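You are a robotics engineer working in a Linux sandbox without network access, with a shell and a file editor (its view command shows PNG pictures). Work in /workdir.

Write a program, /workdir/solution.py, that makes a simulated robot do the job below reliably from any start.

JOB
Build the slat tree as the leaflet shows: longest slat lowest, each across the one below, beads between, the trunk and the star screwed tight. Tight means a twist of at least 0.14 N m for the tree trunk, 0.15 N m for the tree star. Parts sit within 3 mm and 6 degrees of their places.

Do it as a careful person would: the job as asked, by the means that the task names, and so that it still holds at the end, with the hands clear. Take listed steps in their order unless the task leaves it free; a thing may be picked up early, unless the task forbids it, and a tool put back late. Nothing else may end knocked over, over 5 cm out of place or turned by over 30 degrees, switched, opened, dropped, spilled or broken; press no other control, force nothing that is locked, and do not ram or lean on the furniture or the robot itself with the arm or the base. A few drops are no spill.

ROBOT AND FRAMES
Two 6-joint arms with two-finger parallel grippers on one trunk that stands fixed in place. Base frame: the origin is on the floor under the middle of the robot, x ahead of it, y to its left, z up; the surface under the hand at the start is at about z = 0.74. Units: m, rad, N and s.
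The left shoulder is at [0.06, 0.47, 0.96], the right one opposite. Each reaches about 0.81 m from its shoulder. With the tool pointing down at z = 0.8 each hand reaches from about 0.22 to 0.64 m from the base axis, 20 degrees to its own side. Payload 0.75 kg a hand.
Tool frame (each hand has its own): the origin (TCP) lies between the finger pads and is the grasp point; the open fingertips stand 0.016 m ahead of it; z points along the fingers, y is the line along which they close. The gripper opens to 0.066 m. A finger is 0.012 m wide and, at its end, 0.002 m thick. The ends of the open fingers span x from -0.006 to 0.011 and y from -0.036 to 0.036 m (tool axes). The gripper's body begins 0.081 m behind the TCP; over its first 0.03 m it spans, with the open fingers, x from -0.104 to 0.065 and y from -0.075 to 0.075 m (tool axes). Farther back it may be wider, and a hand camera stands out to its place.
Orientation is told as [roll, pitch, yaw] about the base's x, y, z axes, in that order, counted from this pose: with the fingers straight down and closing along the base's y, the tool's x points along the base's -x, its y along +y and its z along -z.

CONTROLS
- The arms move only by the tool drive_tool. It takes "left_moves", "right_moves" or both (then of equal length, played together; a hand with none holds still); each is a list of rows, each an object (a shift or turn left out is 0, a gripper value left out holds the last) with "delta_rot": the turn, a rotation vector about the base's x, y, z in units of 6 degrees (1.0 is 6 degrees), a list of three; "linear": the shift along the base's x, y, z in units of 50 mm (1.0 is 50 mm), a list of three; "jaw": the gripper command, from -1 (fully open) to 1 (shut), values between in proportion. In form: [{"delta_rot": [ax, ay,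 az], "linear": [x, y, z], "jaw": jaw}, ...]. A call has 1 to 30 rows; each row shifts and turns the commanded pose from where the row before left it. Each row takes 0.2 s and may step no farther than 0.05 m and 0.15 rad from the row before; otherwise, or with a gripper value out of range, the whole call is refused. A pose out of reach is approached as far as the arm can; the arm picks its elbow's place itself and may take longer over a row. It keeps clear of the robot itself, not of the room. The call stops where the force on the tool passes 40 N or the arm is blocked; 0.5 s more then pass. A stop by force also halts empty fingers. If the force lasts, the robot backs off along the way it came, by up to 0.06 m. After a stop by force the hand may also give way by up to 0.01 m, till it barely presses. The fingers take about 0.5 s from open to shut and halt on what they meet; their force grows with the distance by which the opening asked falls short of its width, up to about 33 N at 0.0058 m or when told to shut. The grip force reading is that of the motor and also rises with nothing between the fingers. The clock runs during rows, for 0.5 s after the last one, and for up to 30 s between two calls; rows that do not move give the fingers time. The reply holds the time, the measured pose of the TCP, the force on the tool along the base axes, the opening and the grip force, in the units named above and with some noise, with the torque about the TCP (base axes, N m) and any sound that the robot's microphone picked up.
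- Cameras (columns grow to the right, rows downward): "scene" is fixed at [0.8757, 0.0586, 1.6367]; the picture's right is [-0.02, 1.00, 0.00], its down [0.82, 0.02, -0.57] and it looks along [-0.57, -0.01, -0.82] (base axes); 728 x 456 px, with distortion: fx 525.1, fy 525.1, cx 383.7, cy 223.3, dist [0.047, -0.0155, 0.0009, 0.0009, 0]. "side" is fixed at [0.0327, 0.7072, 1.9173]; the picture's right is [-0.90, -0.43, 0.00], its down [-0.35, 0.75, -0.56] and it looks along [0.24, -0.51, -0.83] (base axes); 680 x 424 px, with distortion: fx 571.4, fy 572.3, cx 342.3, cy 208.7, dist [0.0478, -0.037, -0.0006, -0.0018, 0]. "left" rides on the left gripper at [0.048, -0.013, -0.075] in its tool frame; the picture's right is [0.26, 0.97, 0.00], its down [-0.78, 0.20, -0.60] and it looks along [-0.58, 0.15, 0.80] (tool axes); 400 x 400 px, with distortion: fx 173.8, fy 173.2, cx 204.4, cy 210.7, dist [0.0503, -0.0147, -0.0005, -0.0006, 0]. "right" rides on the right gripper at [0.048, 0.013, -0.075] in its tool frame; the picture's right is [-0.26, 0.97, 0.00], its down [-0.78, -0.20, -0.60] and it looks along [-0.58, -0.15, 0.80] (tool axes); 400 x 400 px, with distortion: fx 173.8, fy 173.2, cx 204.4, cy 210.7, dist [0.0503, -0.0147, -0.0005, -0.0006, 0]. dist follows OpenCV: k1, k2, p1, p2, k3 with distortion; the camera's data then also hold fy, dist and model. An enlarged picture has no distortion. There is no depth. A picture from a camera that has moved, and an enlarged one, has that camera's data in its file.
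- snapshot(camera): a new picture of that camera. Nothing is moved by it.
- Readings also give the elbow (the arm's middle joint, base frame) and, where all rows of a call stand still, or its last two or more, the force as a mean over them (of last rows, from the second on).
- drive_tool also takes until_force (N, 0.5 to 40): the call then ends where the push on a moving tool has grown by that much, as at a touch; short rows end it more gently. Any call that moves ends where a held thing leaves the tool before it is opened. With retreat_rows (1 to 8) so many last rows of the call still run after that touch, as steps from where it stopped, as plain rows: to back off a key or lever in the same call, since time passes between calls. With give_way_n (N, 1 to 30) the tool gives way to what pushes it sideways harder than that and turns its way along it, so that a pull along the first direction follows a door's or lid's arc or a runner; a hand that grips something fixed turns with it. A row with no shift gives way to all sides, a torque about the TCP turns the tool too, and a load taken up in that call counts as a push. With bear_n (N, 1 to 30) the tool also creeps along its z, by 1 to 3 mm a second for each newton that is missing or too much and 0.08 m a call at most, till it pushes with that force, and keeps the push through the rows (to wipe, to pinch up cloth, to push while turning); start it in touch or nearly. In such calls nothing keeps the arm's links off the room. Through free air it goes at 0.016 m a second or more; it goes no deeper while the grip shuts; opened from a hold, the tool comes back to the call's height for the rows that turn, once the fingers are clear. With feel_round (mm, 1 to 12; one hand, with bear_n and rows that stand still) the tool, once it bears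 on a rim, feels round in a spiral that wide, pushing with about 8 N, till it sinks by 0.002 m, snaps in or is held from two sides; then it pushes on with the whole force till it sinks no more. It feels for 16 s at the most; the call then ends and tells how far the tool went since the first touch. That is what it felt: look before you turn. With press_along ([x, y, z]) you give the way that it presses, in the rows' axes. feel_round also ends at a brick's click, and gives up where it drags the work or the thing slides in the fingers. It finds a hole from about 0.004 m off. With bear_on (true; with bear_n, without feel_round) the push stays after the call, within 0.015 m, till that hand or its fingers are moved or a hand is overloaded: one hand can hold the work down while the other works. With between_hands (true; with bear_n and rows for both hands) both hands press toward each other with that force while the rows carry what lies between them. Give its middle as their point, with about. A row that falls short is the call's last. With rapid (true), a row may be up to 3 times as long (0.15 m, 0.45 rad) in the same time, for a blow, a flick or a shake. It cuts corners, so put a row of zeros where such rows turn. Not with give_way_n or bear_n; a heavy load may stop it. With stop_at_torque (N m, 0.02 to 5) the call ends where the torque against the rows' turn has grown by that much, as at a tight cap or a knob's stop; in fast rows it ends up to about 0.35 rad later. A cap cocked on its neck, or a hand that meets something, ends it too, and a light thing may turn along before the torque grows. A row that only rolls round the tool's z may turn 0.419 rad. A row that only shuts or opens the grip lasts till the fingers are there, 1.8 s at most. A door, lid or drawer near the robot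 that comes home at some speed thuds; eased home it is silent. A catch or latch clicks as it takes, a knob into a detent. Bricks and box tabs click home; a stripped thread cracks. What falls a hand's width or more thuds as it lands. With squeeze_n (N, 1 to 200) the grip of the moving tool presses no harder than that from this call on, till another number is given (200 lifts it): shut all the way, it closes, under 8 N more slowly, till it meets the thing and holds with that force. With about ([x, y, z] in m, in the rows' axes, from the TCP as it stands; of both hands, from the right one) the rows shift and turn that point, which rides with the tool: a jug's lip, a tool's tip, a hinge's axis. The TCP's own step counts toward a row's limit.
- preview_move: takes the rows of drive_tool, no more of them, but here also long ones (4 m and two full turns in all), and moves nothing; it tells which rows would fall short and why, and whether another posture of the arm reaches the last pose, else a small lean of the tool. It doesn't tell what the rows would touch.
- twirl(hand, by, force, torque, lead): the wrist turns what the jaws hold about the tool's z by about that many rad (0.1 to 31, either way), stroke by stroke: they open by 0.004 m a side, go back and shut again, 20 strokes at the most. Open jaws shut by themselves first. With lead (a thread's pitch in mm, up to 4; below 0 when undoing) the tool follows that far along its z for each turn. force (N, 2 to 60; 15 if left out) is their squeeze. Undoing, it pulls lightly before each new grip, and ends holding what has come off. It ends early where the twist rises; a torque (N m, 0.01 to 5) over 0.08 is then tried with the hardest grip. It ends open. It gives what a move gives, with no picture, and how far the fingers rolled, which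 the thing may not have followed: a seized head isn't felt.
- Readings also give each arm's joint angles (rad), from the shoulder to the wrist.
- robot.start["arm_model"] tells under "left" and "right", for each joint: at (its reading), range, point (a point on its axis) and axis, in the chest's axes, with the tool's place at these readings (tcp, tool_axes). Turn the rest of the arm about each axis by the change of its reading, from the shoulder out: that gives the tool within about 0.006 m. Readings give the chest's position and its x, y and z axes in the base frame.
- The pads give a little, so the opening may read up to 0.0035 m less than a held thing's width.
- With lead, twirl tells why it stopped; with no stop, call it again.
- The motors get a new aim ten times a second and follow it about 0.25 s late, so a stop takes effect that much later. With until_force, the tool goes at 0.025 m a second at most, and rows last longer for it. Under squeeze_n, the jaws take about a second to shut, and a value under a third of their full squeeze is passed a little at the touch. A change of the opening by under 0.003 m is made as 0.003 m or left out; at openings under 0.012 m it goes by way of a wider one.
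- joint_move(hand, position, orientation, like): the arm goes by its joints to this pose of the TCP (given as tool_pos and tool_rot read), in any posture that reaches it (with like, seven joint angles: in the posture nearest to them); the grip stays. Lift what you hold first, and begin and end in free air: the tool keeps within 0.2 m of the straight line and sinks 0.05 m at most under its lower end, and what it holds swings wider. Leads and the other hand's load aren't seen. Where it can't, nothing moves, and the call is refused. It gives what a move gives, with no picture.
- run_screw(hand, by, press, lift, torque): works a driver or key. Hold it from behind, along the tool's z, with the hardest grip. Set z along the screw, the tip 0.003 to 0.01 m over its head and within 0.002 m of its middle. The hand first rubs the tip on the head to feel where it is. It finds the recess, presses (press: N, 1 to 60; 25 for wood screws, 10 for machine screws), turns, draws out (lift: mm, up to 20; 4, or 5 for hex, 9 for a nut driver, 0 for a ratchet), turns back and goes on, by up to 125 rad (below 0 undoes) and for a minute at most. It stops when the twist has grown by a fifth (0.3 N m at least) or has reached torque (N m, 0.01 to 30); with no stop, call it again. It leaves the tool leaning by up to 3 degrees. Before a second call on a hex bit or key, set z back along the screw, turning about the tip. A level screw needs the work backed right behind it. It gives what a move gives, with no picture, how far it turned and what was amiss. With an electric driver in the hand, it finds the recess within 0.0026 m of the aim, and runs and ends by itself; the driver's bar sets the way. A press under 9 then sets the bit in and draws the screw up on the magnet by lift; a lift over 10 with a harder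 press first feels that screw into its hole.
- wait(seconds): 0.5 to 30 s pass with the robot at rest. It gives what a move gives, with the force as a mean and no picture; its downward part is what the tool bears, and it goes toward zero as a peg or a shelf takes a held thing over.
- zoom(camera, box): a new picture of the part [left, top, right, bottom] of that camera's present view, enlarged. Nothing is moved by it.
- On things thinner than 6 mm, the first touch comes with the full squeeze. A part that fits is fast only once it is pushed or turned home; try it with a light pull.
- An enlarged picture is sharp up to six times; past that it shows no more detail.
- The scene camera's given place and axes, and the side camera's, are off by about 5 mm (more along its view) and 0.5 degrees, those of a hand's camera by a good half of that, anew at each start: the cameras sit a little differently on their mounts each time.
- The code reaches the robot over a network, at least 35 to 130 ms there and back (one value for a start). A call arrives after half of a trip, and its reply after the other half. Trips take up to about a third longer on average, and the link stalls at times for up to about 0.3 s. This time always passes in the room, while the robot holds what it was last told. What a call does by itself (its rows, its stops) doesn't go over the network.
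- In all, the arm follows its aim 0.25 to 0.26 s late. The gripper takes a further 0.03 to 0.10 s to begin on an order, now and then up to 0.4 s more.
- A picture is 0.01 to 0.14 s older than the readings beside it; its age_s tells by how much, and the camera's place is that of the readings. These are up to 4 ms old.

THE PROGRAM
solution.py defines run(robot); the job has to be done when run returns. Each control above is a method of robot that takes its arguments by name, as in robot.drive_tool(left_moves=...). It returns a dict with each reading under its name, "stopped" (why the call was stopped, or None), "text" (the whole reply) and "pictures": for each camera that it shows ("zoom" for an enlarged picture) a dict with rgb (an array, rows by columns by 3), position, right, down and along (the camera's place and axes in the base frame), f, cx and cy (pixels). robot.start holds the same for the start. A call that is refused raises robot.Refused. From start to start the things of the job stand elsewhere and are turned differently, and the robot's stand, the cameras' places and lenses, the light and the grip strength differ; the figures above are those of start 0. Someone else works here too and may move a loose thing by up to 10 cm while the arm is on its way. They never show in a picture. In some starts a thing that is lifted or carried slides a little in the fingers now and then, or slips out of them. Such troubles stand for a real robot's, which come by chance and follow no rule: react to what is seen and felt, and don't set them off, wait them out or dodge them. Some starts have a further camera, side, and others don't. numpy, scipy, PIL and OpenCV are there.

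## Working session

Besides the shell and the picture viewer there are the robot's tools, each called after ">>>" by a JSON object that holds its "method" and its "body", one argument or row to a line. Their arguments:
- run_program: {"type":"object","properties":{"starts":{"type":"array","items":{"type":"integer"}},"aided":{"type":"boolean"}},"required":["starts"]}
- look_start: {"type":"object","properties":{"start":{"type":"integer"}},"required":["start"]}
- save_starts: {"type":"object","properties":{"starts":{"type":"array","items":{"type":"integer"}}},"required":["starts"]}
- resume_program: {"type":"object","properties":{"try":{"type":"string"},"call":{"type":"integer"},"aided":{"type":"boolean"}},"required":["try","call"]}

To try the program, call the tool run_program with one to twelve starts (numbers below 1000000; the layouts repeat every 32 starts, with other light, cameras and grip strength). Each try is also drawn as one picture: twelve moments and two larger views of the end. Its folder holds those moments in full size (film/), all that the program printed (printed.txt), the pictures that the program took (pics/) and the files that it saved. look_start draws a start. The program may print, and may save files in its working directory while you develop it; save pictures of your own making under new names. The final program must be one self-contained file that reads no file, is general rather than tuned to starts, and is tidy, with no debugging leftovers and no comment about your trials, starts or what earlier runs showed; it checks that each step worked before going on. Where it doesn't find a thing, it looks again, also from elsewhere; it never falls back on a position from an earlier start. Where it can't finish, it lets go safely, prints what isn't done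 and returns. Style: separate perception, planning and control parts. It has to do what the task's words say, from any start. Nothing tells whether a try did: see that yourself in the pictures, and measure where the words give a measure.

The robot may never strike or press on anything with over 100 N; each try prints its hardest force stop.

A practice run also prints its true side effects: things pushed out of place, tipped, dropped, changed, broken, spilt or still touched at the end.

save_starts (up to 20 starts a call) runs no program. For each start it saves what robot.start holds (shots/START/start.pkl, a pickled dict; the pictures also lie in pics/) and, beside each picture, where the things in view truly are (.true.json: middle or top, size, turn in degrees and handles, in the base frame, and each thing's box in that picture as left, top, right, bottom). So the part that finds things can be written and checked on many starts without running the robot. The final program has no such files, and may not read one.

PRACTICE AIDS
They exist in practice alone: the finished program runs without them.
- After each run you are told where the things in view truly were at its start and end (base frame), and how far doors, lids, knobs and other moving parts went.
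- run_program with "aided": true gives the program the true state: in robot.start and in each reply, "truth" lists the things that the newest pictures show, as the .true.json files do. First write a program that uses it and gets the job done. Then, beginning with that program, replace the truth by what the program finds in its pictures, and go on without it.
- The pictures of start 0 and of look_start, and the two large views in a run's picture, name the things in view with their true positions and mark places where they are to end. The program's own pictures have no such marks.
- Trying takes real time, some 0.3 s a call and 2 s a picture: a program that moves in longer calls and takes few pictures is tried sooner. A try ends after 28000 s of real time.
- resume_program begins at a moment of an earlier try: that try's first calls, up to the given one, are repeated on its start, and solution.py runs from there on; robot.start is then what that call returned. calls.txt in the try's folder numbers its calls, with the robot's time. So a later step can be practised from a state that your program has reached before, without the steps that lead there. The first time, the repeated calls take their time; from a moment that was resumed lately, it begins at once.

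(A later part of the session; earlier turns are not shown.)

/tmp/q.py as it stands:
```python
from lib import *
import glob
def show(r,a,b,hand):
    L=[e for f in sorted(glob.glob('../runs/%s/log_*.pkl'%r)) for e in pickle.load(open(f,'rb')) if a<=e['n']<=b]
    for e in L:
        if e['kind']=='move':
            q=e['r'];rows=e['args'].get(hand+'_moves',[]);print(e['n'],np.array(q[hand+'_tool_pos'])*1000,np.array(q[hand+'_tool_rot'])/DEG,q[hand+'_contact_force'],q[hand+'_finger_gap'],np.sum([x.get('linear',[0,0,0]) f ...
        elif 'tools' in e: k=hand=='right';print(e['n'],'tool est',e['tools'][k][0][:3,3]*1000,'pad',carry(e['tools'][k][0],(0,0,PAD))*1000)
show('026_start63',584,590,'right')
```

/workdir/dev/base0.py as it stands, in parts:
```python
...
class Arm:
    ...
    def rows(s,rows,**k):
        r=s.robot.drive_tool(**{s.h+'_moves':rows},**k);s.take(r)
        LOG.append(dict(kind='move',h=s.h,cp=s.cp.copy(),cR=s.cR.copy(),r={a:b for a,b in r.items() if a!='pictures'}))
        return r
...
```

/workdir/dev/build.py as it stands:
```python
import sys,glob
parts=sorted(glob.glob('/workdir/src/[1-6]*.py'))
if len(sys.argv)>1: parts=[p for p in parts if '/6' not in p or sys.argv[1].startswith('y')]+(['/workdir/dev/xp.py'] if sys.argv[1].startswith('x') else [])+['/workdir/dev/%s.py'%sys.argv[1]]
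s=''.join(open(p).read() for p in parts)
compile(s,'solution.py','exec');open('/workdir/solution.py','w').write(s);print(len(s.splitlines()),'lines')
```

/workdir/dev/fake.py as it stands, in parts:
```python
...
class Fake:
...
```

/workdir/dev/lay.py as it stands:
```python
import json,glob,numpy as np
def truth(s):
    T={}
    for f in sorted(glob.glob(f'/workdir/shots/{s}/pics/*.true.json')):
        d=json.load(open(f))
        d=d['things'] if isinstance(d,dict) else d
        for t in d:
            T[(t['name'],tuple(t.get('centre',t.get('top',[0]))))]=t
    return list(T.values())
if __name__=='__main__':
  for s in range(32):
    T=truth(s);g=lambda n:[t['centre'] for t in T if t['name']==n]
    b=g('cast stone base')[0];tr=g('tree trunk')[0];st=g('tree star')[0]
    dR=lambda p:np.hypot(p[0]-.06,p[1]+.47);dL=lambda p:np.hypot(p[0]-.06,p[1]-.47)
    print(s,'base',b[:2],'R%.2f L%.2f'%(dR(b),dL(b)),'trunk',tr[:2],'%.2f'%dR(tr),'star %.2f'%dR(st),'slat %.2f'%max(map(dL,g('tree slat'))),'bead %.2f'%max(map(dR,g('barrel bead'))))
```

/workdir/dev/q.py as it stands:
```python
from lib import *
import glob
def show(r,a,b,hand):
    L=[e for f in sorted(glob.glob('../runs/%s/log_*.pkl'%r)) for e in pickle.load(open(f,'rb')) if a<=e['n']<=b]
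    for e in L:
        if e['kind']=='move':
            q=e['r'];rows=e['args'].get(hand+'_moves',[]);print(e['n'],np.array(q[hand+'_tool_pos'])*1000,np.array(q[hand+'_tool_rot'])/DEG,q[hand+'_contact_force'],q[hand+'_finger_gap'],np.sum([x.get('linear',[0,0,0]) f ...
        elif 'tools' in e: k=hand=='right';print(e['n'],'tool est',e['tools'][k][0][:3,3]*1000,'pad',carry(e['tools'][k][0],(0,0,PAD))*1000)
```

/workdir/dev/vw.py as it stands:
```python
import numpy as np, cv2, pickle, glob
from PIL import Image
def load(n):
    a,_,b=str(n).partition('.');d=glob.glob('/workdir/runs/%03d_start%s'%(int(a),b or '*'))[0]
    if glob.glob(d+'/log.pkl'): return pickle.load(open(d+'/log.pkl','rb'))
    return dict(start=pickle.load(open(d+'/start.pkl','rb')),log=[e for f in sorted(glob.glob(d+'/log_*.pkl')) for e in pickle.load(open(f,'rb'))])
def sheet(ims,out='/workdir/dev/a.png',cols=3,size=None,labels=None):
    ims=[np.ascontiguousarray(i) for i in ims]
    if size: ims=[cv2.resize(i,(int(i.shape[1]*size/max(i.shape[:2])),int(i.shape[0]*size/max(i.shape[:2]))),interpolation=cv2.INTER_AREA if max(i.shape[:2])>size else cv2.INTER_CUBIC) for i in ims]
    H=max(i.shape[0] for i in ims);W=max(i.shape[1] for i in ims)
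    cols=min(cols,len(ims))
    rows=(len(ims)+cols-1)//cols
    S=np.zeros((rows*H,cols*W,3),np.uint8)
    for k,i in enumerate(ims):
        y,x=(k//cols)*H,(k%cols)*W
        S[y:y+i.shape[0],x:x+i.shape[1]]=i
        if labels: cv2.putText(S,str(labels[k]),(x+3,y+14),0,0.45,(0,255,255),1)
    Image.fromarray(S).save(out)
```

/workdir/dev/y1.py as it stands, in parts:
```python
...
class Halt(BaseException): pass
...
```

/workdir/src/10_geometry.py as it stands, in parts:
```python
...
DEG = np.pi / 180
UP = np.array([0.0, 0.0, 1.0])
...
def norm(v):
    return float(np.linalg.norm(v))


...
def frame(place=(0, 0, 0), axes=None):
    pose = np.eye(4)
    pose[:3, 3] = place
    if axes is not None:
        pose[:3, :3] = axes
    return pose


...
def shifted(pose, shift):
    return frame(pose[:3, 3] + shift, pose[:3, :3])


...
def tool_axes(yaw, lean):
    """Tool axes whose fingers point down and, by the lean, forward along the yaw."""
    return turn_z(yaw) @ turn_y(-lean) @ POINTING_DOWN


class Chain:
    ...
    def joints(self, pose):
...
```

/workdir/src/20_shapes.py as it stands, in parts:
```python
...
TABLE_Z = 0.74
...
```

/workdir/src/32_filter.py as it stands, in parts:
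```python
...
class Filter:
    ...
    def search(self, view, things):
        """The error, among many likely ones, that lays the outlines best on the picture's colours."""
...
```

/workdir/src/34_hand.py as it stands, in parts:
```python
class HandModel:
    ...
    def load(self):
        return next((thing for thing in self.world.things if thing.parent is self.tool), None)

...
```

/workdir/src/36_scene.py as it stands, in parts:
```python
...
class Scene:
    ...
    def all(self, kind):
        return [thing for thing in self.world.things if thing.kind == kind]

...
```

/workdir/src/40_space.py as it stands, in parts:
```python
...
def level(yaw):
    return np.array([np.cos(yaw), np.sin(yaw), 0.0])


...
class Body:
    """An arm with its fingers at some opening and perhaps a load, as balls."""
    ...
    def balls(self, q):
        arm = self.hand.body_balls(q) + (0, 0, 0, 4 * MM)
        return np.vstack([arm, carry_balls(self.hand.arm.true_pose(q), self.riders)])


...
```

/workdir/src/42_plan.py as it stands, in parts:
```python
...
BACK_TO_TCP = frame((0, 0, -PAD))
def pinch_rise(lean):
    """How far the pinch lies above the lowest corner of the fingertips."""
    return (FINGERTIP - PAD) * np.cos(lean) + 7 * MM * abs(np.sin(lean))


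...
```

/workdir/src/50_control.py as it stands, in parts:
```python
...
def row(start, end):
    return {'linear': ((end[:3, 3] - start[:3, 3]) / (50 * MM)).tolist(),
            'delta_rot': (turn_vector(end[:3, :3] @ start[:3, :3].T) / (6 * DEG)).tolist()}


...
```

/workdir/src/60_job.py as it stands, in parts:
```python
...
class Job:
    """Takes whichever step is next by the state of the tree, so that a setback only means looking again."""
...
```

```bash
cd /workdir; rm -rf runs/027_*/pics; cd dev; cat fake.py | head -60; cat lib.py; cat > r2.py <<'E'
from q import *
import sys
for d in sorted(glob.glob('../runs/02[5-7]_*')):
    L=[e for f in sorted(glob.glob(d+'/log_*.pkl')) for e in pickle.load(open(f,'rb'))]
    first={};out=[];lastmove=0
    for e in L:
        if e['kind']=='pic' and e.get('truth'):
            for t in e['truth']:
                if t['name'] in('barrel bead','tree slat','cast stone base','trunk holder') and t['centre'][2]<0.76:
                    key=(t['name'],round(max(t['size']),3));c=np.array(t['centre'][:2])
                    if all(norm(c-o)>0.015 for o in first.setdefault(key,[])):
                        first[key].append(c)
                        if e['n']>12: out.append('%s%d@%d(%.2f,%.2f|%.2f)'%(t['name'].split()[-1][:2],key[1]*1000,e['n'],*c,min(norm(c-(.06,.47)),norm(c-(.06,-.47)))))
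    print(d[-11:],' '.join(o for o in out if not o.startswith('ba')))
E
python r2.py
```

```text
"""Kinematic stand-in: belief = truth, for checking the planning on all layouts."""
from lib import *
from lay import truth
import time
class Fake:
    class Refused(Exception): pass
    def __init__(s,n):
        s.start=pickle.load(open(f'../shots/{n}/start.pkl','rb'));s.clock=0;s.state=dict(s.start);s.job=None;s.calls=0;s.tw=0
    def drive_tool(s,**k):
        name=[a for a in k if a.endswith('_moves')][0][:-6];h=[h for h in s.job.hands if h.name==name][0];s.calls+=1
        pose=h.reading.copy();rows=k[name+'_moves'];s.clock+=.2*len(rows)+.7;st=s.state
        for r in rows:
            assert norm(r.get('linear',[0]*3))<=1 and norm(r.get('delta_rot',[0]*3))*6*DEG<=.419
            pose=frame(pose[:3,3]+50*MM*np.array(r.get('linear',[0]*3)),turn(6*DEG*np.array(r.get('delta_rot',[0]*3)))@pose[:3,:3])
            if 'jaw' in r: st[name+'_finger_gap']=max((1-r['jaw'])/2*FULL_GAP,getattr(h,'want',0) if r['jaw']==1 else 0)
        st[name+'_tool_pos']=pose[:3,3];st[name+'_tool_rot']=Rotation.from_matrix(pose[:3,:3]@POINTING_DOWN).as_euler('xyz');st['stopped']=None
        if len(rows)>1 and rows[0].get('delta_rot') and 'linear' not in rows[0]: s.tw+=1
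        st[name+'_ft_torque']=[0,0,.3 if s.tw%14 in(12,13) or rows[0].get('delta_rot')==[0,0,-.25] else 0]
        return st
Hand.SAG=Hand.DRAG=np.zeros(6)
_h=Hand.holds
def holds(s,w): s.want=w;return _h(s,w)
Hand.holds=holds
_p=Hand.press
def press(s,sh):
    if s.opening==0 or (s.load() and s.load().kind in('trunk','star') and s.load().place()[2]>.755 and getattr(s,'n',0)%2): s.lag=s.lag+sh;s.n=0
    else: _p(s,sh)
Hand.press=press
def ease(s): s.lag=np.zeros(3)
Hand.ease=ease
_sp=Skills.spin
def spin(h,e):
    _sp(h,e);p=[t for t in h.world.things if t.kind=='trunk'][0];p.local[2,3]=max(p.local[2,3]-.002,BASE_HEIGHT);return False
Skills.spin=staticmethod(spin)
_st=Skills.stroke
def stroke(h,p,per):
    r=_st(h,p,per);p.local[2,3]=max(p.local[2,3]-.002,.17);return r
Skills.stroke=staticmethod(stroke)
PIC=[0]
def pic(s,*a): PIC[0]+=1;return True
Scene.snapshot=Scene.close_up=Scene.view=pic
Scene.take_stock=Scene.note_clutter=lambda s,v:None
Scene.close_ups=lambda s,*a:[]
Scene.release=lambda s:None
Scene.measure=lambda s,v,*w:dict.fromkeys(s.world.things,1)
Scene.watch=lambda s,*w:dict.fromkeys(s.world.things,1)
Scene.adopt=lambda s,*a,**k:None
OUT=[]
def spy(cls,name,fmt):
    f=getattr(cls,name)
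    def g(s,*a,**k):
        r=f(s,*a,**k);t=fmt(s,r,*a)
        if t: OUT.append(t)
        return r
    setattr(cls,name,g)
spy(Skills,'pick',lambda s,r,g:'%s%s%s%d%s%s'%(g.thing.kind[:2]*(not g.thing.length),'%d'%(g.thing.length*1000) if g.thing.length else '',g.hand.name[0].upper(),round(g.style[1]/DEG),'%+d'%round(g.style[2]/MM) if g.style[2] else '','~' if g.cost>.5*abs(g.style[1])+12*abs(g.style[2])+1e-6 else ''))
spy(Skills,'draw',lambda s,r,g:'RAKE[%s %d %.2f]'%(g.hand.name,g.style[1]/DEG,g.cost))
spy(Skills,'set_down',lambda s,r,h,t:'(%.2f,%.2f)'%tuple(t.point()[:2]))
spy(Skills,'carry_over',lambda s,r,h,t,*a:'f%d'%((t.depth-r[1])/MM) if t.depth-r[1]>.05 else '')
spy(Job,'collar_plan',lambda s,r:'col[%d %d %d]'%(wrap(r[1][0]-r[0][0].other().azimuth(s.base.place()))/DEG,r[1][1]/DEG,r[1][2]/DEG))
import glob,pickle,sys,numpy as np,cv2
from vw import load,sheet
for _f in sorted(glob.glob('/workdir/src/[1-6]*.py')): exec(compile(open(_f).read(),_f,'exec'))
np.set_printoptions(precision=2,suppress=True,linewidth=200)
def overlay(W,view,things=None,scale=1,fingers=False,gamma=0.75):
    im=(255*np.clip(view.rgb/255,0,1)**gamma).astype(np.uint8)
    if scale!=1: im=cv2.resize(im,None,fx=scale,fy=scale,interpolation=cv2.INTER_CUBIC)
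    im=np.ascontiguousarray(im)
    def dot(p,c): cv2.circle(im,tuple(int(v) for v in np.round((p+.5)*scale-.5)),1 if scale>1 or view.lens.focal[0]>400 else 0,c,-1)
    for t in W.traces(view,W.things if things is None else things):
        for p in view.pixels(carry(t.thing.pose(),t.points)): dot(p,(255,0,255) if t.piece.paint!='red' else (0,255,255))
    if fingers:
        for h in W.hands:
            for f in h.fingers:
                for s in f.solids:
                    for p in view.pixels(carry(f.pose(),outline(view,f,s)[0])): dot(p,(255,255,0))
    return im
def from_truth(W,truth,flat=0.4,yaw=0.4):
    for t in truth:
        n=t['name'];z=TABLE_Z;L=0
        if n=='tree slat': L=t['size'][0];k,sh='slat',slat_shape(L)
        elif n=='barrel bead': k,sh='bead',bead_shape()
        elif n=='cast stone base': k,sh='base',base_shape()
        elif n=='tree trunk': k,sh,z='trunk',trunk_shape(),TABLE_Z+TRUNK_SEAT
        elif n=='tree star': k,sh,z='star',star_shape(),TABLE_Z+STAR_SEAT
        elif n=='trunk holder': k,sh='holder',holder_shape()
        else: continue
        W.enter(Thing(k,sh,W.allot(spread(flat,yaw,0.05,0.03)),frame(t['centre'][:2]+[z],turn_z(t['yaw']*DEG)),None,L))
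025_start45 ho150@17(0.55,-0.11|0.61) be21@58(0.45,-0.17|0.49) be21@82(0.29,-0.19|0.36) be21@108(0.47,-0.21|0.49)
025_start46 sl115@694(0.50,-0.02|0.63) sl65@1047(0.35,0.12|0.46)
025_start49 ho150@17(0.46,-0.23|0.46) be21@52(0.27,-0.20|0.34)
025_start50 ho150@25(0.51,-0.07|0.60) be21@54(0.27,0.12|0.41) be21@79(0.39,-0.18|0.44) be21@103(0.27,-0.18|0.36) be21@844(0.36,-0.25|0.37)
025_start51 ho150@21(0.53,-0.25|0.51) be21@53(0.27,-0.19|0.35) be21@78(0.37,-0.21|0.40)
025_start52 be21@53(0.27,-0.19|0.35) be21@77(0.39,-0.19|0.43)
025_start53 ho150@21(0.46,-0.26|0.46) be21@52(0.37,-0.21|0.40) be21@76(0.47,-0.15|0.52)
025_start54 ho150@25(0.50,-0.16|0.54) be21@53(0.37,-0.20|0.41) be21@77(0.27,-0.18|0.36) be21@103(0.31,-0.18|0.39)
025_start56 ho150@32(0.60,-0.10|0.66) be21@53(0.46,-0.13|0.52)
025_start57 ho150@15(0.61,-0.08|0.67) be21@52(0.48,-0.14|0.54)
025_start58 ho150@15(0.59,-0.07|0.66)
025_start60 
026_start50 ho150@25(0.51,-0.07|0.60) be21@52(0.27,0.12|0.41) be21@78(0.39,-0.18|0.44) be21@103(0.27,-0.20|0.34)
026_start52 be21@64(0.35,-0.21|0.38) be21@87(0.39,-0.19|0.43)
026_start56 ho150@27(0.60,-0.10|0.66) be21@53(0.42,-0.19|0.45)
026_start57 ho150@15(0.61,-0.08|0.67) be21@53(0.48,-0.14|0.53) sl90@630(0.45,0.12|0.52)
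026_start60 
026_start62 
026_start63 ho150@25(0.64,-0.15|0.66) be21@52(0.56,-0.18|0.57) sl140@452(0.42,0.10|0.52) be21@595(0.57,-0.13|0.61) be21@595(0.60,-0.21|0.60)
026_start64 ho150@15(0.51,-0.13|0.56) be21@54(0.35,-0.21|0.39)
026_start65 ho150@25(0.50,-0.20|0.52) be21@53(0.41,-0.16|0.47) be21@78(0.27,-0.18|0.36)
026_start67 ho150@25(0.55,-0.20|0.56) be21@52(0.29,-0.19|0.36) be21@78(0.47,-0.11|0.54)
026_start68 ho150@15(0.53,-0.13|0.58) be21@52(0.46,-0.14|0.51) sl90@368(0.36,0.11|0.47)
026_start69 ho150@15(0.48,-0.10|0.56) be21@51(0.26,0.06|0.45) be21@76(0.30,0.04|0.49) be21@100(0.42,-0.01|0.58) be21@129(0.29,0.06|0.47)
027_start52 be21@53(0.27,-0.19|0.35) be21@57(0.30,-0.07|0.47) be21@77(0.39,-0.19|0.43) be21@160(0.31,-0.21|0.36)
027_start65 ho150@25(0.50,-0.20|0.52) be21@52(0.43,-0.16|0.48) be21@56(0.39,-0.20|0.43) be21@77(0.39,-0.18|0.44)
027_start66 ho150@21(0.46,-0.23|0.47) be21@55(0.27,-0.18|0.35) be21@248(0.40,-0.14|0.48) sl90@415(0.33,0.22|0.37) sl65@468(0.41,0.10|0.51) sl140@542(0.21,0.15|0.35)
027_start69 ho150@15(0.48,-0.10|0.56) be21@32(0.36,-0.08|0.49) be21@66(0.26,0.07|0.45) be21@92(0.30,0.05|0.49) be21@119(0.26,0.10|0.42) be21@144(0.37,0.03|0.54)
027_start70 ho150@17(0.44,-0.17|0.49) be21@53(0.34,0.13|0.44) be21@78(0.33,-0.21|0.37)
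027_start71 ho150@25(0.59,-0.17|0.62) be21@339(0.65,0.01|0.75) be21@339(0.59,-0.01|0.70)
027_start72 ho150@15(0.52,-0.11|0.59) be21@52(0.31,-0.22|0.35)
027_start73 ho150@25(0.55,-0.10|0.61) be21@53(0.29,-0.18|0.37) be21@78(0.29,0.04|0.49) be21@103(0.33,0.02|0.52) be21@130(0.49,-0.18|0.52)
027_start74 ho150@15(0.55,-0.09|0.62) be21@54(0.35,0.11|0.46) be21@78(0.49,-0.17|0.53) be21@104(0.43,-0.21|0.45)
027_start75 
027_start76 ho150@17(0.58,-0.20|0.58)
027_start77 ho150@15(0.55,-0.11|0.61) be21@52(0.48,-0.17|0.51) be21@76(0.43,-0.21|0.46) be21@100(0.28,-0.19|0.35)
```

```bash
cd /workdir/dev; sed -n 60,200p fake.py; cat fall.sh; sed -n 60,149p ../src/10_geometry.py; python - <<'E'
import pickle
s=pickle.load(open('../shots/0/start.pkl','rb'))
print([j['range'] for j in s['arm_model']['left']['joints']] if 'joints' in s['arm_model']['left'] else s['arm_model']['left'])
E
```

```text
spy(Job,'collar_plan',lambda s,r:'col[%d %d %d]'%(wrap(r[1][0]-r[0][0].other().azimuth(s.base.place()))/DEG,r[1][1]/DEG,r[1][2]/DEG))
spy(Skills,'hold_down',lambda s,r,h,b,y,l:'hold[%s %d %d]'%(h.name[0],(y-h.azimuth(b.place()))/DEG,l/DEG))
spy(Router,'route',lambda s,r:('' if r and len(r)<4 else 'VIA%s'%(r and len(r)))+('STRAIN' if strain(s.ends[1])==np.inf else ''))
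def att(j,name,step):
    try: step();return True
    except Setback as e: OUT.append('[[%s: %s]]'%(name,e));j.setbacks[name]+=3;return False
def play(n):
    r=Fake(n);r.job=j=Job(r);from_truth(j.world,truth(n));[setattr(t,"credit",3) for t in j.world.things];OUT.clear();PIC[0]=0
    for t in j.world.things: j.scene.footprints[t]=t.balls()[:,:2];t.witnesses={1,2}
    j.attempt=partial(att,j);t=time.time();j.run();print(n,'%ds'%(time.time()-t),' '.join(OUT),flush=True);return j
if __name__=='__main__':
    for n in (map(int,sys.argv[1].split(',')) if len(sys.argv)>1 else range(32)): play(n)
export OMP_NUM_THREADS=1; (python fake.py $(seq -s, 0 15) > f1.txt 2>&1 &  python fake.py $(seq -s, 16 31) > f2.txt 2>&1; wait); cat f1.txt f2.txt | grep -v "^The tree\|^Not done" | uniq > f.txt
    return np.array([[np.cos(a), -np.sin(a), 0], [np.sin(a), np.cos(a), 0], [0, 0, 1]])


def frame(place=(0, 0, 0), axes=None):
    pose = np.eye(4)
    pose[:3, 3] = place
    if axes is not None:
        pose[:3, :3] = axes
    return pose


def inverse(pose):
    return frame(-pose[:3, :3].T @ pose[:3, 3], pose[:3, :3].T)


def carry(pose, points):
    return np.asarray(points, float) @ pose[:3, :3].T + pose[:3, 3]


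def shifted(pose, shift):
    return frame(pose[:3, 3] + shift, pose[:3, :3])


def heading(pose):
    """Direction of the pose's x axis seen from above."""
    return float(np.arctan2(pose[1, 0], pose[0, 0]))


def slant(pose):
    """Angle between the pose's z axis and the vertical."""
    return float(np.arccos(min(1.0, abs(pose[2, 2]))))


def adjoint(pose):
    """Takes a twist (shift, turn) in the pose's own axes to one about the base's origin."""
    axes = pose[:3, :3]
    return np.block([[axes, np.cross(pose[:3, 3], axes.T).T], [np.zeros((3, 3)), axes]])


def tool_axes(yaw, lean):
    """Tool axes whose fingers point down and, by the lean, forward along the yaw."""
    return turn_z(yaw) @ turn_y(-lean) @ POINTING_DOWN


class Chain:
    """One arm as azimuth, shoulder, elbow, forearm roll, wrist pitch and wrist roll."""

    TO_TOOL = np.array([[0.0, 0, 1], [0, 1, 0], [-1, 0, 0]])

    def __init__(self, model, chest):
        points = carry(chest, model['point'])
        self.shoulder = points[1]
        self.upper = norm(points[3] - points[1])
        self.fore = norm(points[5] - points[3])
        self.hand = norm(carry(chest, model['tcp']) - points[5])

    def links(self, q):
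        """Places of the elbow and the wrist, the six joint axes and the tool's pose."""
        a = turn_z(q[0]) @ turn_y(q[1])
        b = a @ turn_y(q[2])
        c = b @ turn_x(q[3]) @ turn_y(q[4])
        elbow = self.shoulder + self.upper * a[:, 0]
        wrist = elbow + self.fore * b[:, 0]
        axes = np.array([UP, a[:, 1], a[:, 1], b[:, 0], c[:, 1], c[:, 0]])
        return elbow, wrist, axes, frame(wrist + self.hand * c[:, 0], c @ turn_x(q[5]) @ self.TO_TOOL)

    def pose(self, q):
        return self.links(q)[3]

    def twists(self, q):
        elbow, wrist, axes, _ = self.links(q)
        points = np.array([self.shoulder, self.shoulder, elbow, wrist, wrist, wrist])
        return np.vstack([np.cross(points, axes).T, axes.T])

    def wrist(self, pose):
        return pose[:3, 3] - self.hand * pose[:3, 2]

    def stretch(self, pose):
        return norm(self.wrist(pose) - self.shoulder)

    def joints(self, pose):
        d = self.wrist(pose) - self.shoulder
        span, a, b = norm(d), self.upper, self.fore
        azimuth = np.arctan2(d[1], d[0])
        rise = np.arctan2(d[2], np.hypot(d[0], d[1])) + np.arccos(min(1, (a * a + span ** 2 - b * b) / (2 * a * span)))
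        bend = np.pi - np.arccos(max(-1, (a * a + b * b - span ** 2) / (2 * a * b)))
        m = (turn_z(azimuth) @ turn_y(bend - rise)).T @ pose[:3, :3] @ self.TO_TOOL.T
        return np.array([azimuth, -rise, bend, np.arctan2(m[1, 0], -m[2, 0]),
                         np.arccos(np.clip(m[0, 0], -1, 1)), np.arctan2(m[0, 1], m[0, 2])])

{'at': [0.72012, 0.17575, 0.0, 1.52891, 0.00105, 1.45246, 0.71593], 'range': [[-3.05433, 3.05433], [-1.81514, 1.22173], [0.0, 0.0], [0.03491, 3.10669], [-3.05433, 3.05433], [-1.8326, 2.19911], [-3.05433, 3.05433]], 'point': [[0.06, 0.47, -0.0481], [0.06, 0.47, 0.0], [0.06, 0.47, 0.0], [0.1435, 0.3968, 0.285], [0.2925, 0.266, 0.2583], [0.367, 0.2007, 0.2449], [0.3657, 0.2017, 0.1402]], 'axis': [[0.0, 0.0, -1.0], [0.6595, 0.7517, 0.0], [0.0, 0.0, 0.0], [0.6595, 0.7517, 0.0], [-0.745, 0.6536, 0.1335], [0.6594, 0.7518, -0.0011], [0.0124, -0.0094, 0.9999]], 'slides': [False, False, False, False, False, False, False], 'tcp': [0.3646, 0.2026, 0.0452], 'tool_axes': [[-0.9999, 0.0033, 0.0116], [0.0034, 1.0, 0.0094], [-0.0116, 0.0094, -0.9999]]}
```

```bash
cd /workdir/dev; cat > r1.py <<'E'
from fake import *
r=Fake(7);j=Job(r);h=j.right;c=h.chain;print(c.upper,c.fore,c.hand)
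for lean in (35,43,50,56,60):
  for flip in (0,1):
    o=[]
    for d in np.arange(.66,.82,.01):
        p=np.array([.06+d,-.47,TABLE_Z+.002+pinch_rise(lean*DEG)])
        pose=frame(p,tool_axes(np.pi*flip,lean*DEG*(1-2*flip)))@BACK_TO_TCP
        try: q=c.joints(pose);q2=c.joints(shifted(pose,.048*UP))
        except: continue
        b=Body(h,.038).balls(q)
        if q[2]>0.01:o.append('%.2f:%.2f,%.2f,%.2f|%d'%(d,q[1],q[2],q[4],((b[:-28,2]-b[:-28,3]).min()-TABLE_Z)*1000))
    print(lean,flip,' '.join(o[-6:]))
E
python r1.py 2>&1 | grep -v Warn
```

```text
0.305788054028203 0.3000566186328227 0.19972728907624016
35 0 0.67:-0.36,0.86,0.46|37 0.68:-0.32,0.77,0.50|37 0.69:-0.27,0.68,0.55|37 0.70:-0.22,0.57,0.61|37 0.71:-0.16,0.44,0.67|37 0.72:-0.06,0.25,0.77|37
35 1 0.67:-0.36,0.86,0.46|34 0.68:-0.32,0.77,0.50|34 0.69:-0.27,0.68,0.55|34 0.70:-0.22,0.57,0.61|34 0.71:-0.16,0.44,0.67|34 0.72:-0.06,0.25,0.77|34
43 0 0.69:-0.33,0.87,0.28|23 0.70:-0.29,0.78,0.33|23 0.71:-0.25,0.69,0.37|23 0.72:-0.20,0.59,0.43|23 0.73:-0.13,0.46,0.49|23 0.74:-0.05,0.28,0.58|23
43 1 0.69:-0.33,0.87,0.28|15 0.70:-0.29,0.78,0.33|15 0.71:-0.25,0.69,0.37|15 0.72:-0.20,0.59,0.43|15 0.73:-0.13,0.46,0.49|15 0.74:-0.05,0.28,0.58|15
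50 0 0.71:-0.28,0.83,0.15|11 0.72:-0.24,0.74,0.19|11 0.73:-0.19,0.65,0.24|11 0.74:-0.14,0.54,0.30|11 0.75:-0.07,0.39,0.37|11 0.76:0.05,0.15,0.50|11
50 1 0.71:-0.28,0.83,0.15|-1 0.72:-0.24,0.74,0.19|-1 0.73:-0.19,0.65,0.24|-1 0.74:-0.14,0.54,0.30|-1 0.75:-0.07,0.39,0.37|-1 0.76:0.05,0.15,0.50|-1
56 0 0.72:-0.25,0.83,0.01|0 0.73:-0.21,0.75,0.05|0 0.74:-0.16,0.65,0.10|0 0.75:-0.11,0.54,0.16|0 0.76:-0.05,0.41,0.23|0 0.77:0.06,0.18,0.35|0
56 1 0.72:-0.25,0.83,0.01|-17 0.73:-0.21,0.75,0.05|-17 0.74:-0.16,0.65,0.10|-17 0.75:-0.11,0.54,0.16|-17 0.76:-0.05,0.41,0.23|-17 0.77:0.06,0.18,0.35|-17
60 0 0.72:-0.24,0.88,0.11|-6 0.73:-0.21,0.80,0.07|-6 0.74:-0.17,0.71,0.02|-6 0.75:-0.12,0.61,0.04|-6 0.76:-0.06,0.49,0.10|-6 0.77:0.01,0.33,0.18|-6
60 1 0.72:-0.24,0.88,0.11|-27 0.73:-0.21,0.80,0.07|-27 0.74:-0.17,0.71,0.02|-27 0.75:-0.12,0.61,0.04|-27 0.76:-0.06,0.49,0.10|-27 0.77:0.01,0.33,0.18|-27
```

```bash
cd /workdir; cat > dev/opt.py <<'E'
def HOOK(job,spy):
    h=job.right
    for lean in (43,50):
        for d in (.70,.72,.73,.74,.75,.757):
            p=np.r_[h.chain.shoulder[:2],TABLE_Z+.002+pinch_rise(lean*DEG)]+d*level(0.65)
            pose=frame(p,tool_axes(0.65,lean*DEG))@BACK_TO_TCP
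            q=h.chain.joints(pose);rows=[];last=h.reading
            for k in range(1,21):
                nxt=h.chain.pose(h.arm.read+(q-h.arm.read)*k/20);rows.append(row(last,nxt));last=nxt
            print(lean,d,q.round(2).tolist(),spy.r.preview_move(right_moves=rows)['text'][:230].replace('\n',' '))
    raise Halt()
E
python dev/build.py y1
```

```text
2784 lines
```

>>> {"method": "run_program", "body": {
  "starts": [71]
}}

```text
start 71: the program ran to its end; ended at 1 s after 12 calls; force stops 0; side effects: none; picture: runs/028_start71/film.png
truly, at the start (base frame, m): cast stone base middle [0.439, 0.083, 0.758], turned -100.0 degrees; tree slat middle [0.466, 0.25, 0.745], turned -89.0 degrees; barrel bead middle [0.477, -0.071, 0.747], turned -161.0 degrees; tree slat middle [0.652, 0.226, 0.745], turned -92.0 degrees; barrel bead middle [0.613, -0.008, 0.747], turned -44.0 degrees; tree slat middle [0.34, 0.239, 0.745], turned -87.0 degrees; barrel bead middle [0.456, -0.148, 0.747], turned -42.0 degrees; tree slat middle [0.575, 0.128, 0.745], turned -113.0 degrees; barrel bead middle [0.47, -0.217, 0.747], turned 165.0 degrees; tree slat middle [0.395, 0.236, 0.745], turned 75.0 degrees; barrel bead middle [0.33, -0.204, 0.747], turned 92.0 degrees; tree slat middle [0.549, 0.238, 0.745], turned -84.0 degrees; tree trunk middle [0.61, -0.128, 0.838], turned 158.0 degrees; tree star middle [0.58, -0.202, 0.781], turned -112.0 degrees; trunk holder middle [0.595, -0.165, 0.748], turned -112.0 degrees; ring quarter middle [0.376, -0.385, 0.749], turned -92.0 degrees
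truly, at the end (base frame, m): cast stone base middle [0.439, 0.083, 0.758], turned -100.0 degrees; tree slat middle [0.466, 0.25, 0.745], turned -89.0 degrees; barrel bead middle [0.477, -0.071, 0.747], turned -161.0 degrees; tree slat middle [0.652, 0.226, 0.745], turned -92.0 degrees; barrel bead middle [0.613, -0.008, 0.747], turned -44.0 degrees; tree slat middle [0.34, 0.239, 0.745], turned -87.0 degrees; barrel bead middle [0.456, -0.148, 0.747], turned -42.0 degrees; tree slat middle [0.575, 0.128, 0.745], turned -113.0 degrees; barrel bead middle [0.47, -0.217, 0.747], turned 165.0 degrees; tree slat middle [0.395, 0.236, 0.745], turned 75.0 degrees; barrel bead middle [0.33, -0.204, 0.747], turned 92.0 degrees; tree slat middle [0.549, 0.238, 0.745], turned -84.0 degrees; tree trunk middle [0.61, -0.128, 0.838], turned 158.0 degrees; tree star middle [0.58, -0.202, 0.781], turned -112.0 degrees; trunk holder middle [0.595, -0.165, 0.748], turned -112.0 degrees; ring quarter middle [0.376, -0.385, 0.749], turned -92.0 degrees
43 0.7 [0.65, -0.29, 0.79, -0.0, 0.32, 0.0] every row is in reach
43 0.72 [0.65, -0.2, 0.59, -0.0, 0.43, 0.0] every row is in reach
43 0.73 [0.65, -0.14, 0.46, 0.0, 0.49, -0.0] every row is in reach
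43 0.74 [0.65, -0.05, 0.29, -0.0, 0.58, 0.0] right hand would fall short: row 19, 20 (row 19: joint 2 at its end (1 is at the shoulder); short by 0.007 m and 0.017 rad; no clear posture reaches the last pose from here)
43 0.75 [0.65, 0.09, 0.0, 0.0, 0.73, -0.0] right hand would fall short: row 17, 18, 19 (row 17: joint 2 at its end (1 is at the shoulder); short by 0.006 m and 0.017 rad; no clear posture reaches the last pose from here)
43 0.757 [0.65, 0.09, 0.0, 0.0, 0.73, -0.0] right hand would fall short: row 17, 18, 19 (row 17: joint 2 at its end (1 is at the shoulder); short by 0.006 m and 0.017 rad; no clear posture reaches the last pose from here)
50 0.7 [0.65, -0.31, 0.91, -0.0, 0.1, 0.0] every row is in reach
50 0.72 [0.65, -0.24, 0.75, 0.0, 0.19, -0.0] every row is in reach
50 0.73 [0.65, -0.19, 0.65, 0.0, 0.24, -0.0] every row is in reach
50 0.74 [0.65, -0.14, 0.54, -0.0, 0.3, 0.0] every row is in reach
50 0.75 [0.65, -0.07, 0.4, 0.0, 0.37, -0.0] right hand would fall short: row 19, 20 (row 19: joint 2 at its end (1 is at the shoulder); short by 0.004 m and 0.017 rad; no clear posture reaches the last pose from here)
50 0.757 [0.65, -0.0, 0.25, 0.0, 0.45, -0.0] right hand would fall short: row 18, 19, 20 (row 18: joint 2 at its end (1 is at the shoulder); short by 0.005 m and 0.017 rad; no clear posture reaches the last pose from here)
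halted
calls 0 sim 0 real 1 cpu 0
```

```bash
cd /workdir; : > dev/opt.py; cd dev; cat > ang.py <<'E'
from q import *
import sys,re
def angs(t):
    s=sorted([x for x in t if x['name']=='tree slat' and x['centre'][2]>.79],key=lambda x:x['centre'][2])
    if len(s)==6: return np.array([(x['yaw']-s[0]['yaw']+45)%90-45 for x in s[1:]]).astype(int)
for r in sys.argv[1:]:
  for d in sorted(glob.glob('../runs/%03d_*'%int(r))):
    T=open(d+'/trace.txt').read();m=re.search(r'(\d+) +\d+ +set_star',T)
    if not m: continue
    n0=int(m[1]);fs=sorted(glob.glob(d+'/log_*.pkl'))[(n0-10)//120:]
    L=[e for f in fs for e in pickle.load(open(f,'rb')) if e['kind']=='pic' and e.get('truth') and e['n']>n0-8]
    A=[(e['n'],angs(e['truth'])) for e in L];A=[a for a in A if a[1] is not None]
    if not A: continue
    ms=re.findall(r'measure_slats (.*)',T)
    top=[];[top.append(a[-1]) for n,a in A if not top or top[-1]!=a[-1]]
    print(d[-11:],A[0][1],A[-1][1],'est',ms[-1],'top',*top)
E
python ang.py 26 27
```

```text
026_start50 [ 0 -1 -1 -1  3] [ 0 -1 -2 -3  0] est [ 0.1  1.4  1.7  2.5 -0.8] top 3 2 1 2 0
026_start56 [-1 -1  1 -2  2] [-1 -1  0 -3  0] est [ 1.   1.1 -0.5  2.4 -0.5] top 2 1 0
026_start57 [ 0 -2  2  0  2] [-1 -2  1 -1  0] est [ 0.3  1.9 -1.5  1.1 -0.4] top 2 1 2 3 0
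026_start60 [ 0 -2  0  0  4] [ 0 -2  1 -1  4] est [-0.3  2.  -1.1  0.1 -5.1] top 4 5 4 2 1 5 6 4
026_start62 [ 1 -1  1 -1  3] [ 1  0  2 -1  2] est [-1.1  0.2 -2.1  1.3 -2.1] top 3 4 3 2
026_start63 [1 0 0 0 2] [0 0 1 0 2] est [-0.8 -0.4 -1.1 -0.6 -1.8] top 2 3 2 3 2 1 5 4 2
026_start64 [-1  1  1  0  1] [-1  1  1 -1  0] est [ 0.7 -0.6 -0.7  0.9 -0.2] top 1 2 1 2 1 0
026_start67 [1 0 0 0 1] [2 0 0 2 3] est [-1.5 -0.5  0.5 -2.3 -2.7] top 1 2 3 5 3
026_start68 [1 1 0 0 1] [ 2  1 -1 -1 -4] est [-1.3 -0.5  0.8  1.4  4. ] top 1 -1 0 -1 -2 -3 -2 -4
027_start52 [0 1 1 2 3] [0 1 0 1 2] est [-0.2 -1.2 -0.1 -1.2 -2.5] top 3 4 3 2
027_start65 [ 0  0  0 -1  3] [ 0 -1 -1 -3  0] est [-0.2  0.7  1.   2.1 -0.3] top 3 2 3 2 3 0
027_start69 [ 2  1  1 -1  3] [ 1  0  1 -2  3] est [-1.2 -0.5 -0.9  1.7 -2.2] top 3 2 3 5 3
027_start70 [1 1 0 1 3] [ 1  1  0 -1  0] est [-0.8 -1.5  0.5  0.5 -0.3] top 3 4 3 4 3 0
027_start72 [ 0 -1  0  1  3] [ 0 -1  0  0  0] est [ 0.4  1.3  0.5 -0.5  0.3] top 3 2 3 4 2 1 0
027_start73 [-1 -1 -1  1  2] [-1 -1 -1  0  5] est [ 0.4  0.6  1.  -0.1 -4.6] top 2 3 4 7 8 7 5
027_start74 [-1  0  0  1  3] [-1  0 -1 -1  1] est [ 1.  -0.2  0.6  0.5 -1.3] top 3 4 3 4 1
027_start75 [-1  1  1  0  2] [-1  2  1 -1 -1] est [ 1.2 -1.8 -0.9  0.3  0.4] top 2 3 1 2 1 -1
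027_start76 [2 0 2 1 4] [2 0 2 0 3] est [-1.7  0.  -2.  -0.6 -3. ] top 4 5 4 5 4 3
027_start77 [2 0 1 0 3] [2 0 1 0 3] est [-2.1 -0.7 -1.2  0.  -3.9] top 3 4 5 3
```

```bash
cd /workdir/dev; cat > r1.py <<'E'
from q import *
import sys,re
for run in ('027_start73','026_start60','026_start68'):
    d='../runs/'+run
    T=open(d+'/trace.txt').read();n0=int(re.search(r'(\d+) +\d+ +set_star',T)[1])
    L=[e for f in sorted(glob.glob(d+'/log_*.pkl'))[(n0-10)//120:] for e in pickle.load(open(f,'rb')) if e['kind']=='pic' and e.get('truth') and e['n']>n0-8]
    out=[];last=None
    for e in L:
        s=sorted([x for x in e['truth'] if x['name']=='tree slat' and x['centre'][2]>.79],key=lambda x:x['centre'][2])
        st=[x for x in e['truth'] if x['name']=='tree star']
        if len(s)==6 and st:
            v=(tuple(int(x['yaw']) for x in s),round(st[0]['centre'][2]*1000))
            if v!=last: print(e['n'],e['tag'],v,st[0]['yaw'],s[-1]['tilt'])
            last=v
    print([l.split()[0]+':'+' '.join(l.split()[3:5]) for l in T.split('\n') if ' stroke ' in l])
E
python r1.py
```

```text
767 add_layer ((83, -8, 82, 172, 84, 175), 781) -87.0 0
784 pick ((83, -8, 82, 172, 84, 175), 821) -60.0 0
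788 thread ((83, -8, 82, 172, 84, 175), 1021) 180.0 0
792 thread ((83, -8, 82, 172, 84, 175), 999) -179.0 0
796 thread ((83, -8, 82, 172, 84, 175), 994) -179.0 0
803 thread ((83, -8, 82, 172, 84, 175), 977) -179.0 0
823 regrip ((75, -15, 75, 165, 77, 168), 977) -97.0 0
832 regrip ((77, -14, 76, 166, 78, 171), 976) 90.0 0
841 regrip ((78, -13, 77, 167, 79, 175), 976) -91.0 0
849 regrip ((78, -13, 77, 167, 80, 175), 975) 89.0 0
857 regrip ((78, -12, 78, 168, 80, 175), 975) -91.0 0
865 regrip ((78, -12, 78, 168, 80, 176), 974) 89.0 0
873 regrip ((79, -11, 79, 169, 81, 176), 974) -91.0 0
890 locate_tree ((71, -20, 70, 160, 71, 166), 973) 133.0 0
['821:(False, -0.04,', '830:(False, 0.04,', '839:(False, 0.03,', '847:(False, 0.0,', '855:(False, 0.04,', '863:(False, 0.02,', '871:(False, 0.02,', '883:(True, 0.07,']
658 add_layer ((144, -126, -38, -126, 144, -122), 781) -92.0 0
676 pick ((144, -126, -38, -126, 144, -122), 824) -92.0 0
679 thread ((144, -126, -38, -126, 144, -122), 1020) 15.0 0
683 thread ((144, -126, -38, -126, 144, -122), 997) 15.0 0
685 thread ((144, -126, -38, -126, 144, -122), 998) 15.0 0
688 thread ((144, -126, -38, -126, 144, -122), 994) 15.0 0
693 thread ((144, -126, -38, -126, 144, -122), 980) 16.0 0
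701 hold_down ((144, -126, -38, -126, 144, -122), 977) 16.0 0
714 regrip ((140, -129, -41, -129, 140, -126), 977) 93.0 0
723 regrip ((140, -129, -41, -129, 140, -125), 976) -81.0 0
731 regrip ((141, -129, -41, -129, 140, -125), 976) 100.0 0
739 regrip ((141, -129, -41, -129, 140, -127), 975) -81.0 0
747 regrip ((141, -129, -41, -129, 140, -128), 975) 100.0 0
755 regrip ((141, -129, -41, -128, 141, -124), 974) -80.0 0
763 regrip ((141, -129, -41, -128, 141, -123), 974) 99.0 0
781 locate_tree ((140, -130, -42, -129, 139, -126), 973) -10.0 0
['712:(False, -0.03,', '721:(False, 0.03,', '729:(False, 0.04,', '737:(False, 0.02,', '745:(False, 0.02,', '753:(False, 0.04,', '761:(False, 0.02,', '774:(True, 0.19,']
683 add_layer ((-36, -125, 145, 54, -36, 55), 781) -67.0 0
701 pick ((-36, -125, 145, 54, -36, 55), 822) -66.0 0
705 thread ((-36, -125, 145, 54, -36, 55), 1025) -165.0 0
706 thread ((-36, -125, 145, 54, -36, 55), 1024) -165.0 0
709 thread ((-36, -125, 145, 54, -36, 55), 998) -165.0 0
714 thread ((-36, -125, 145, 54, -36, 55), 994) -165.0 0
723 thread ((-36, -125, 145, 54, -36, 55), 978) -165.0 0
730 hold_down ((-36, -125, 145, 54, -36, 55), 977) -165.0 0
743 regrip ((-38, -126, 143, 52, -37, 53), 977) -85.0 0
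752 regrip ((-37, -126, 143, 52, -38, 52), 976) 101.0 0
760 regrip ((-37, -126, 143, 52, -37, 53), 976) -79.0 0
768 regrip ((-37, -126, 144, 53, -37, 52), 975) 101.0 0
777 regrip ((-37, -125, 144, 53, -36, 51), 975) -80.0 0
785 regrip ((-36, -125, 144, 53, -36, 51), 974) 101.0 0
793 regrip ((-36, -125, 144, 53, -36, 52), 974) -80.0 0
811 locate_tree ((-37, -125, 144, 52, -38, 49), 973) 158.0 0
['741:(False, -0.04,', '750:(False, 0.0,', '758:(False, 0.06,', '766:(False, 0.04,', '775:(False, 0.01,', '783:(False, 0.02,', '791:(False, 0.04,', '804:(True, 0.18,']
```

```bash
cd /workdir/dev; cat > r1.py <<'E'
from q import *
from collections import defaultdict
D=defaultdict(list)
for d in sorted(glob.glob('../runs/027_*')):
    L=[e for f in sorted(glob.glob(d+'/log_*.pkl')) for e in pickle.load(open(f,'rb')) if e['kind']=='move']
    for e in L:
        for h in('left','right'):
            rows=e['args'].get(h+'_moves')
            if rows and e['tag'] in('pick','set_down','thread','square') and not any('jaw' in r for r in rows):
                s=np.sum([x.get('linear',[0,0,0]) for x in rows],0)*50
                if -20<s[2]<0: D[e['tag']].append((e['r'][h+'_contact_force'][2],d[-2:],e['n']))
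for k,v in D.items():
    f=np.array([x[0] for x in v]);print(k,len(f),np.percentile(f,[5,50,90,97,99,100]),sorted(v)[-12:])
E
python r1.py
```

```text
pick 656 [ 1.5   3.    4.4   6.84  8.97 12.3 ] [(8.3, '75', 528), (8.3, '76', 283), (8.6, '52', 599), (8.7, '52', 88), (8.7, '66', 65), (9.3, '66', 66), (9.6, '74', 87), (10.3, '77', 409), (10.9, '52', 62), (11.2, '52', 89), (11.5, '72', 416), (12.3, '66', 67)]
set_down 189 [-5.02  2.5   9.36 14.65 18.25 33.9 ] [(11.6, '77', 72), (13.1, '66', 51), (13.3, '65', 73), (13.5, '73', 49), (13.7, '72', 48), (14.4, '77', 96), (15.1, '52', 156), (15.4, '52', 100), (15.7, '66', 411), (17.4, '52', 49), (24.5, '52', 101), (33.9, '52', 102)]
thread 1655 [ 0.07  2.6   3.96  8.68 12.5  15.8 ] [(12.8, '76', 641), (12.9, '73', 199), (12.9, '77', 170), (13.1, '69', 217), (13.1, '71', 98), (13.7, '75', 97), (14.4, '65', 146), (14.5, '69', 218), (14.6, '71', 99), (14.6, '75', 98), (14.9, '66', 133), (15.8, '65', 147)]
square 13 [1.18 3.1  3.68 3.96 4.05 4.1 ] [(2.5, '72', 548), (2.6, '72', 726), (2.7, '75', 419), (2.8, '74', 678), (2.9, '74', 677), (3.1, '72', 724), (3.3, '72', 547), (3.3, '75', 418), (3.4, '74', 679), (3.6, '72', 546), (3.7, '75', 420), (4.1, '72', 725)]
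```

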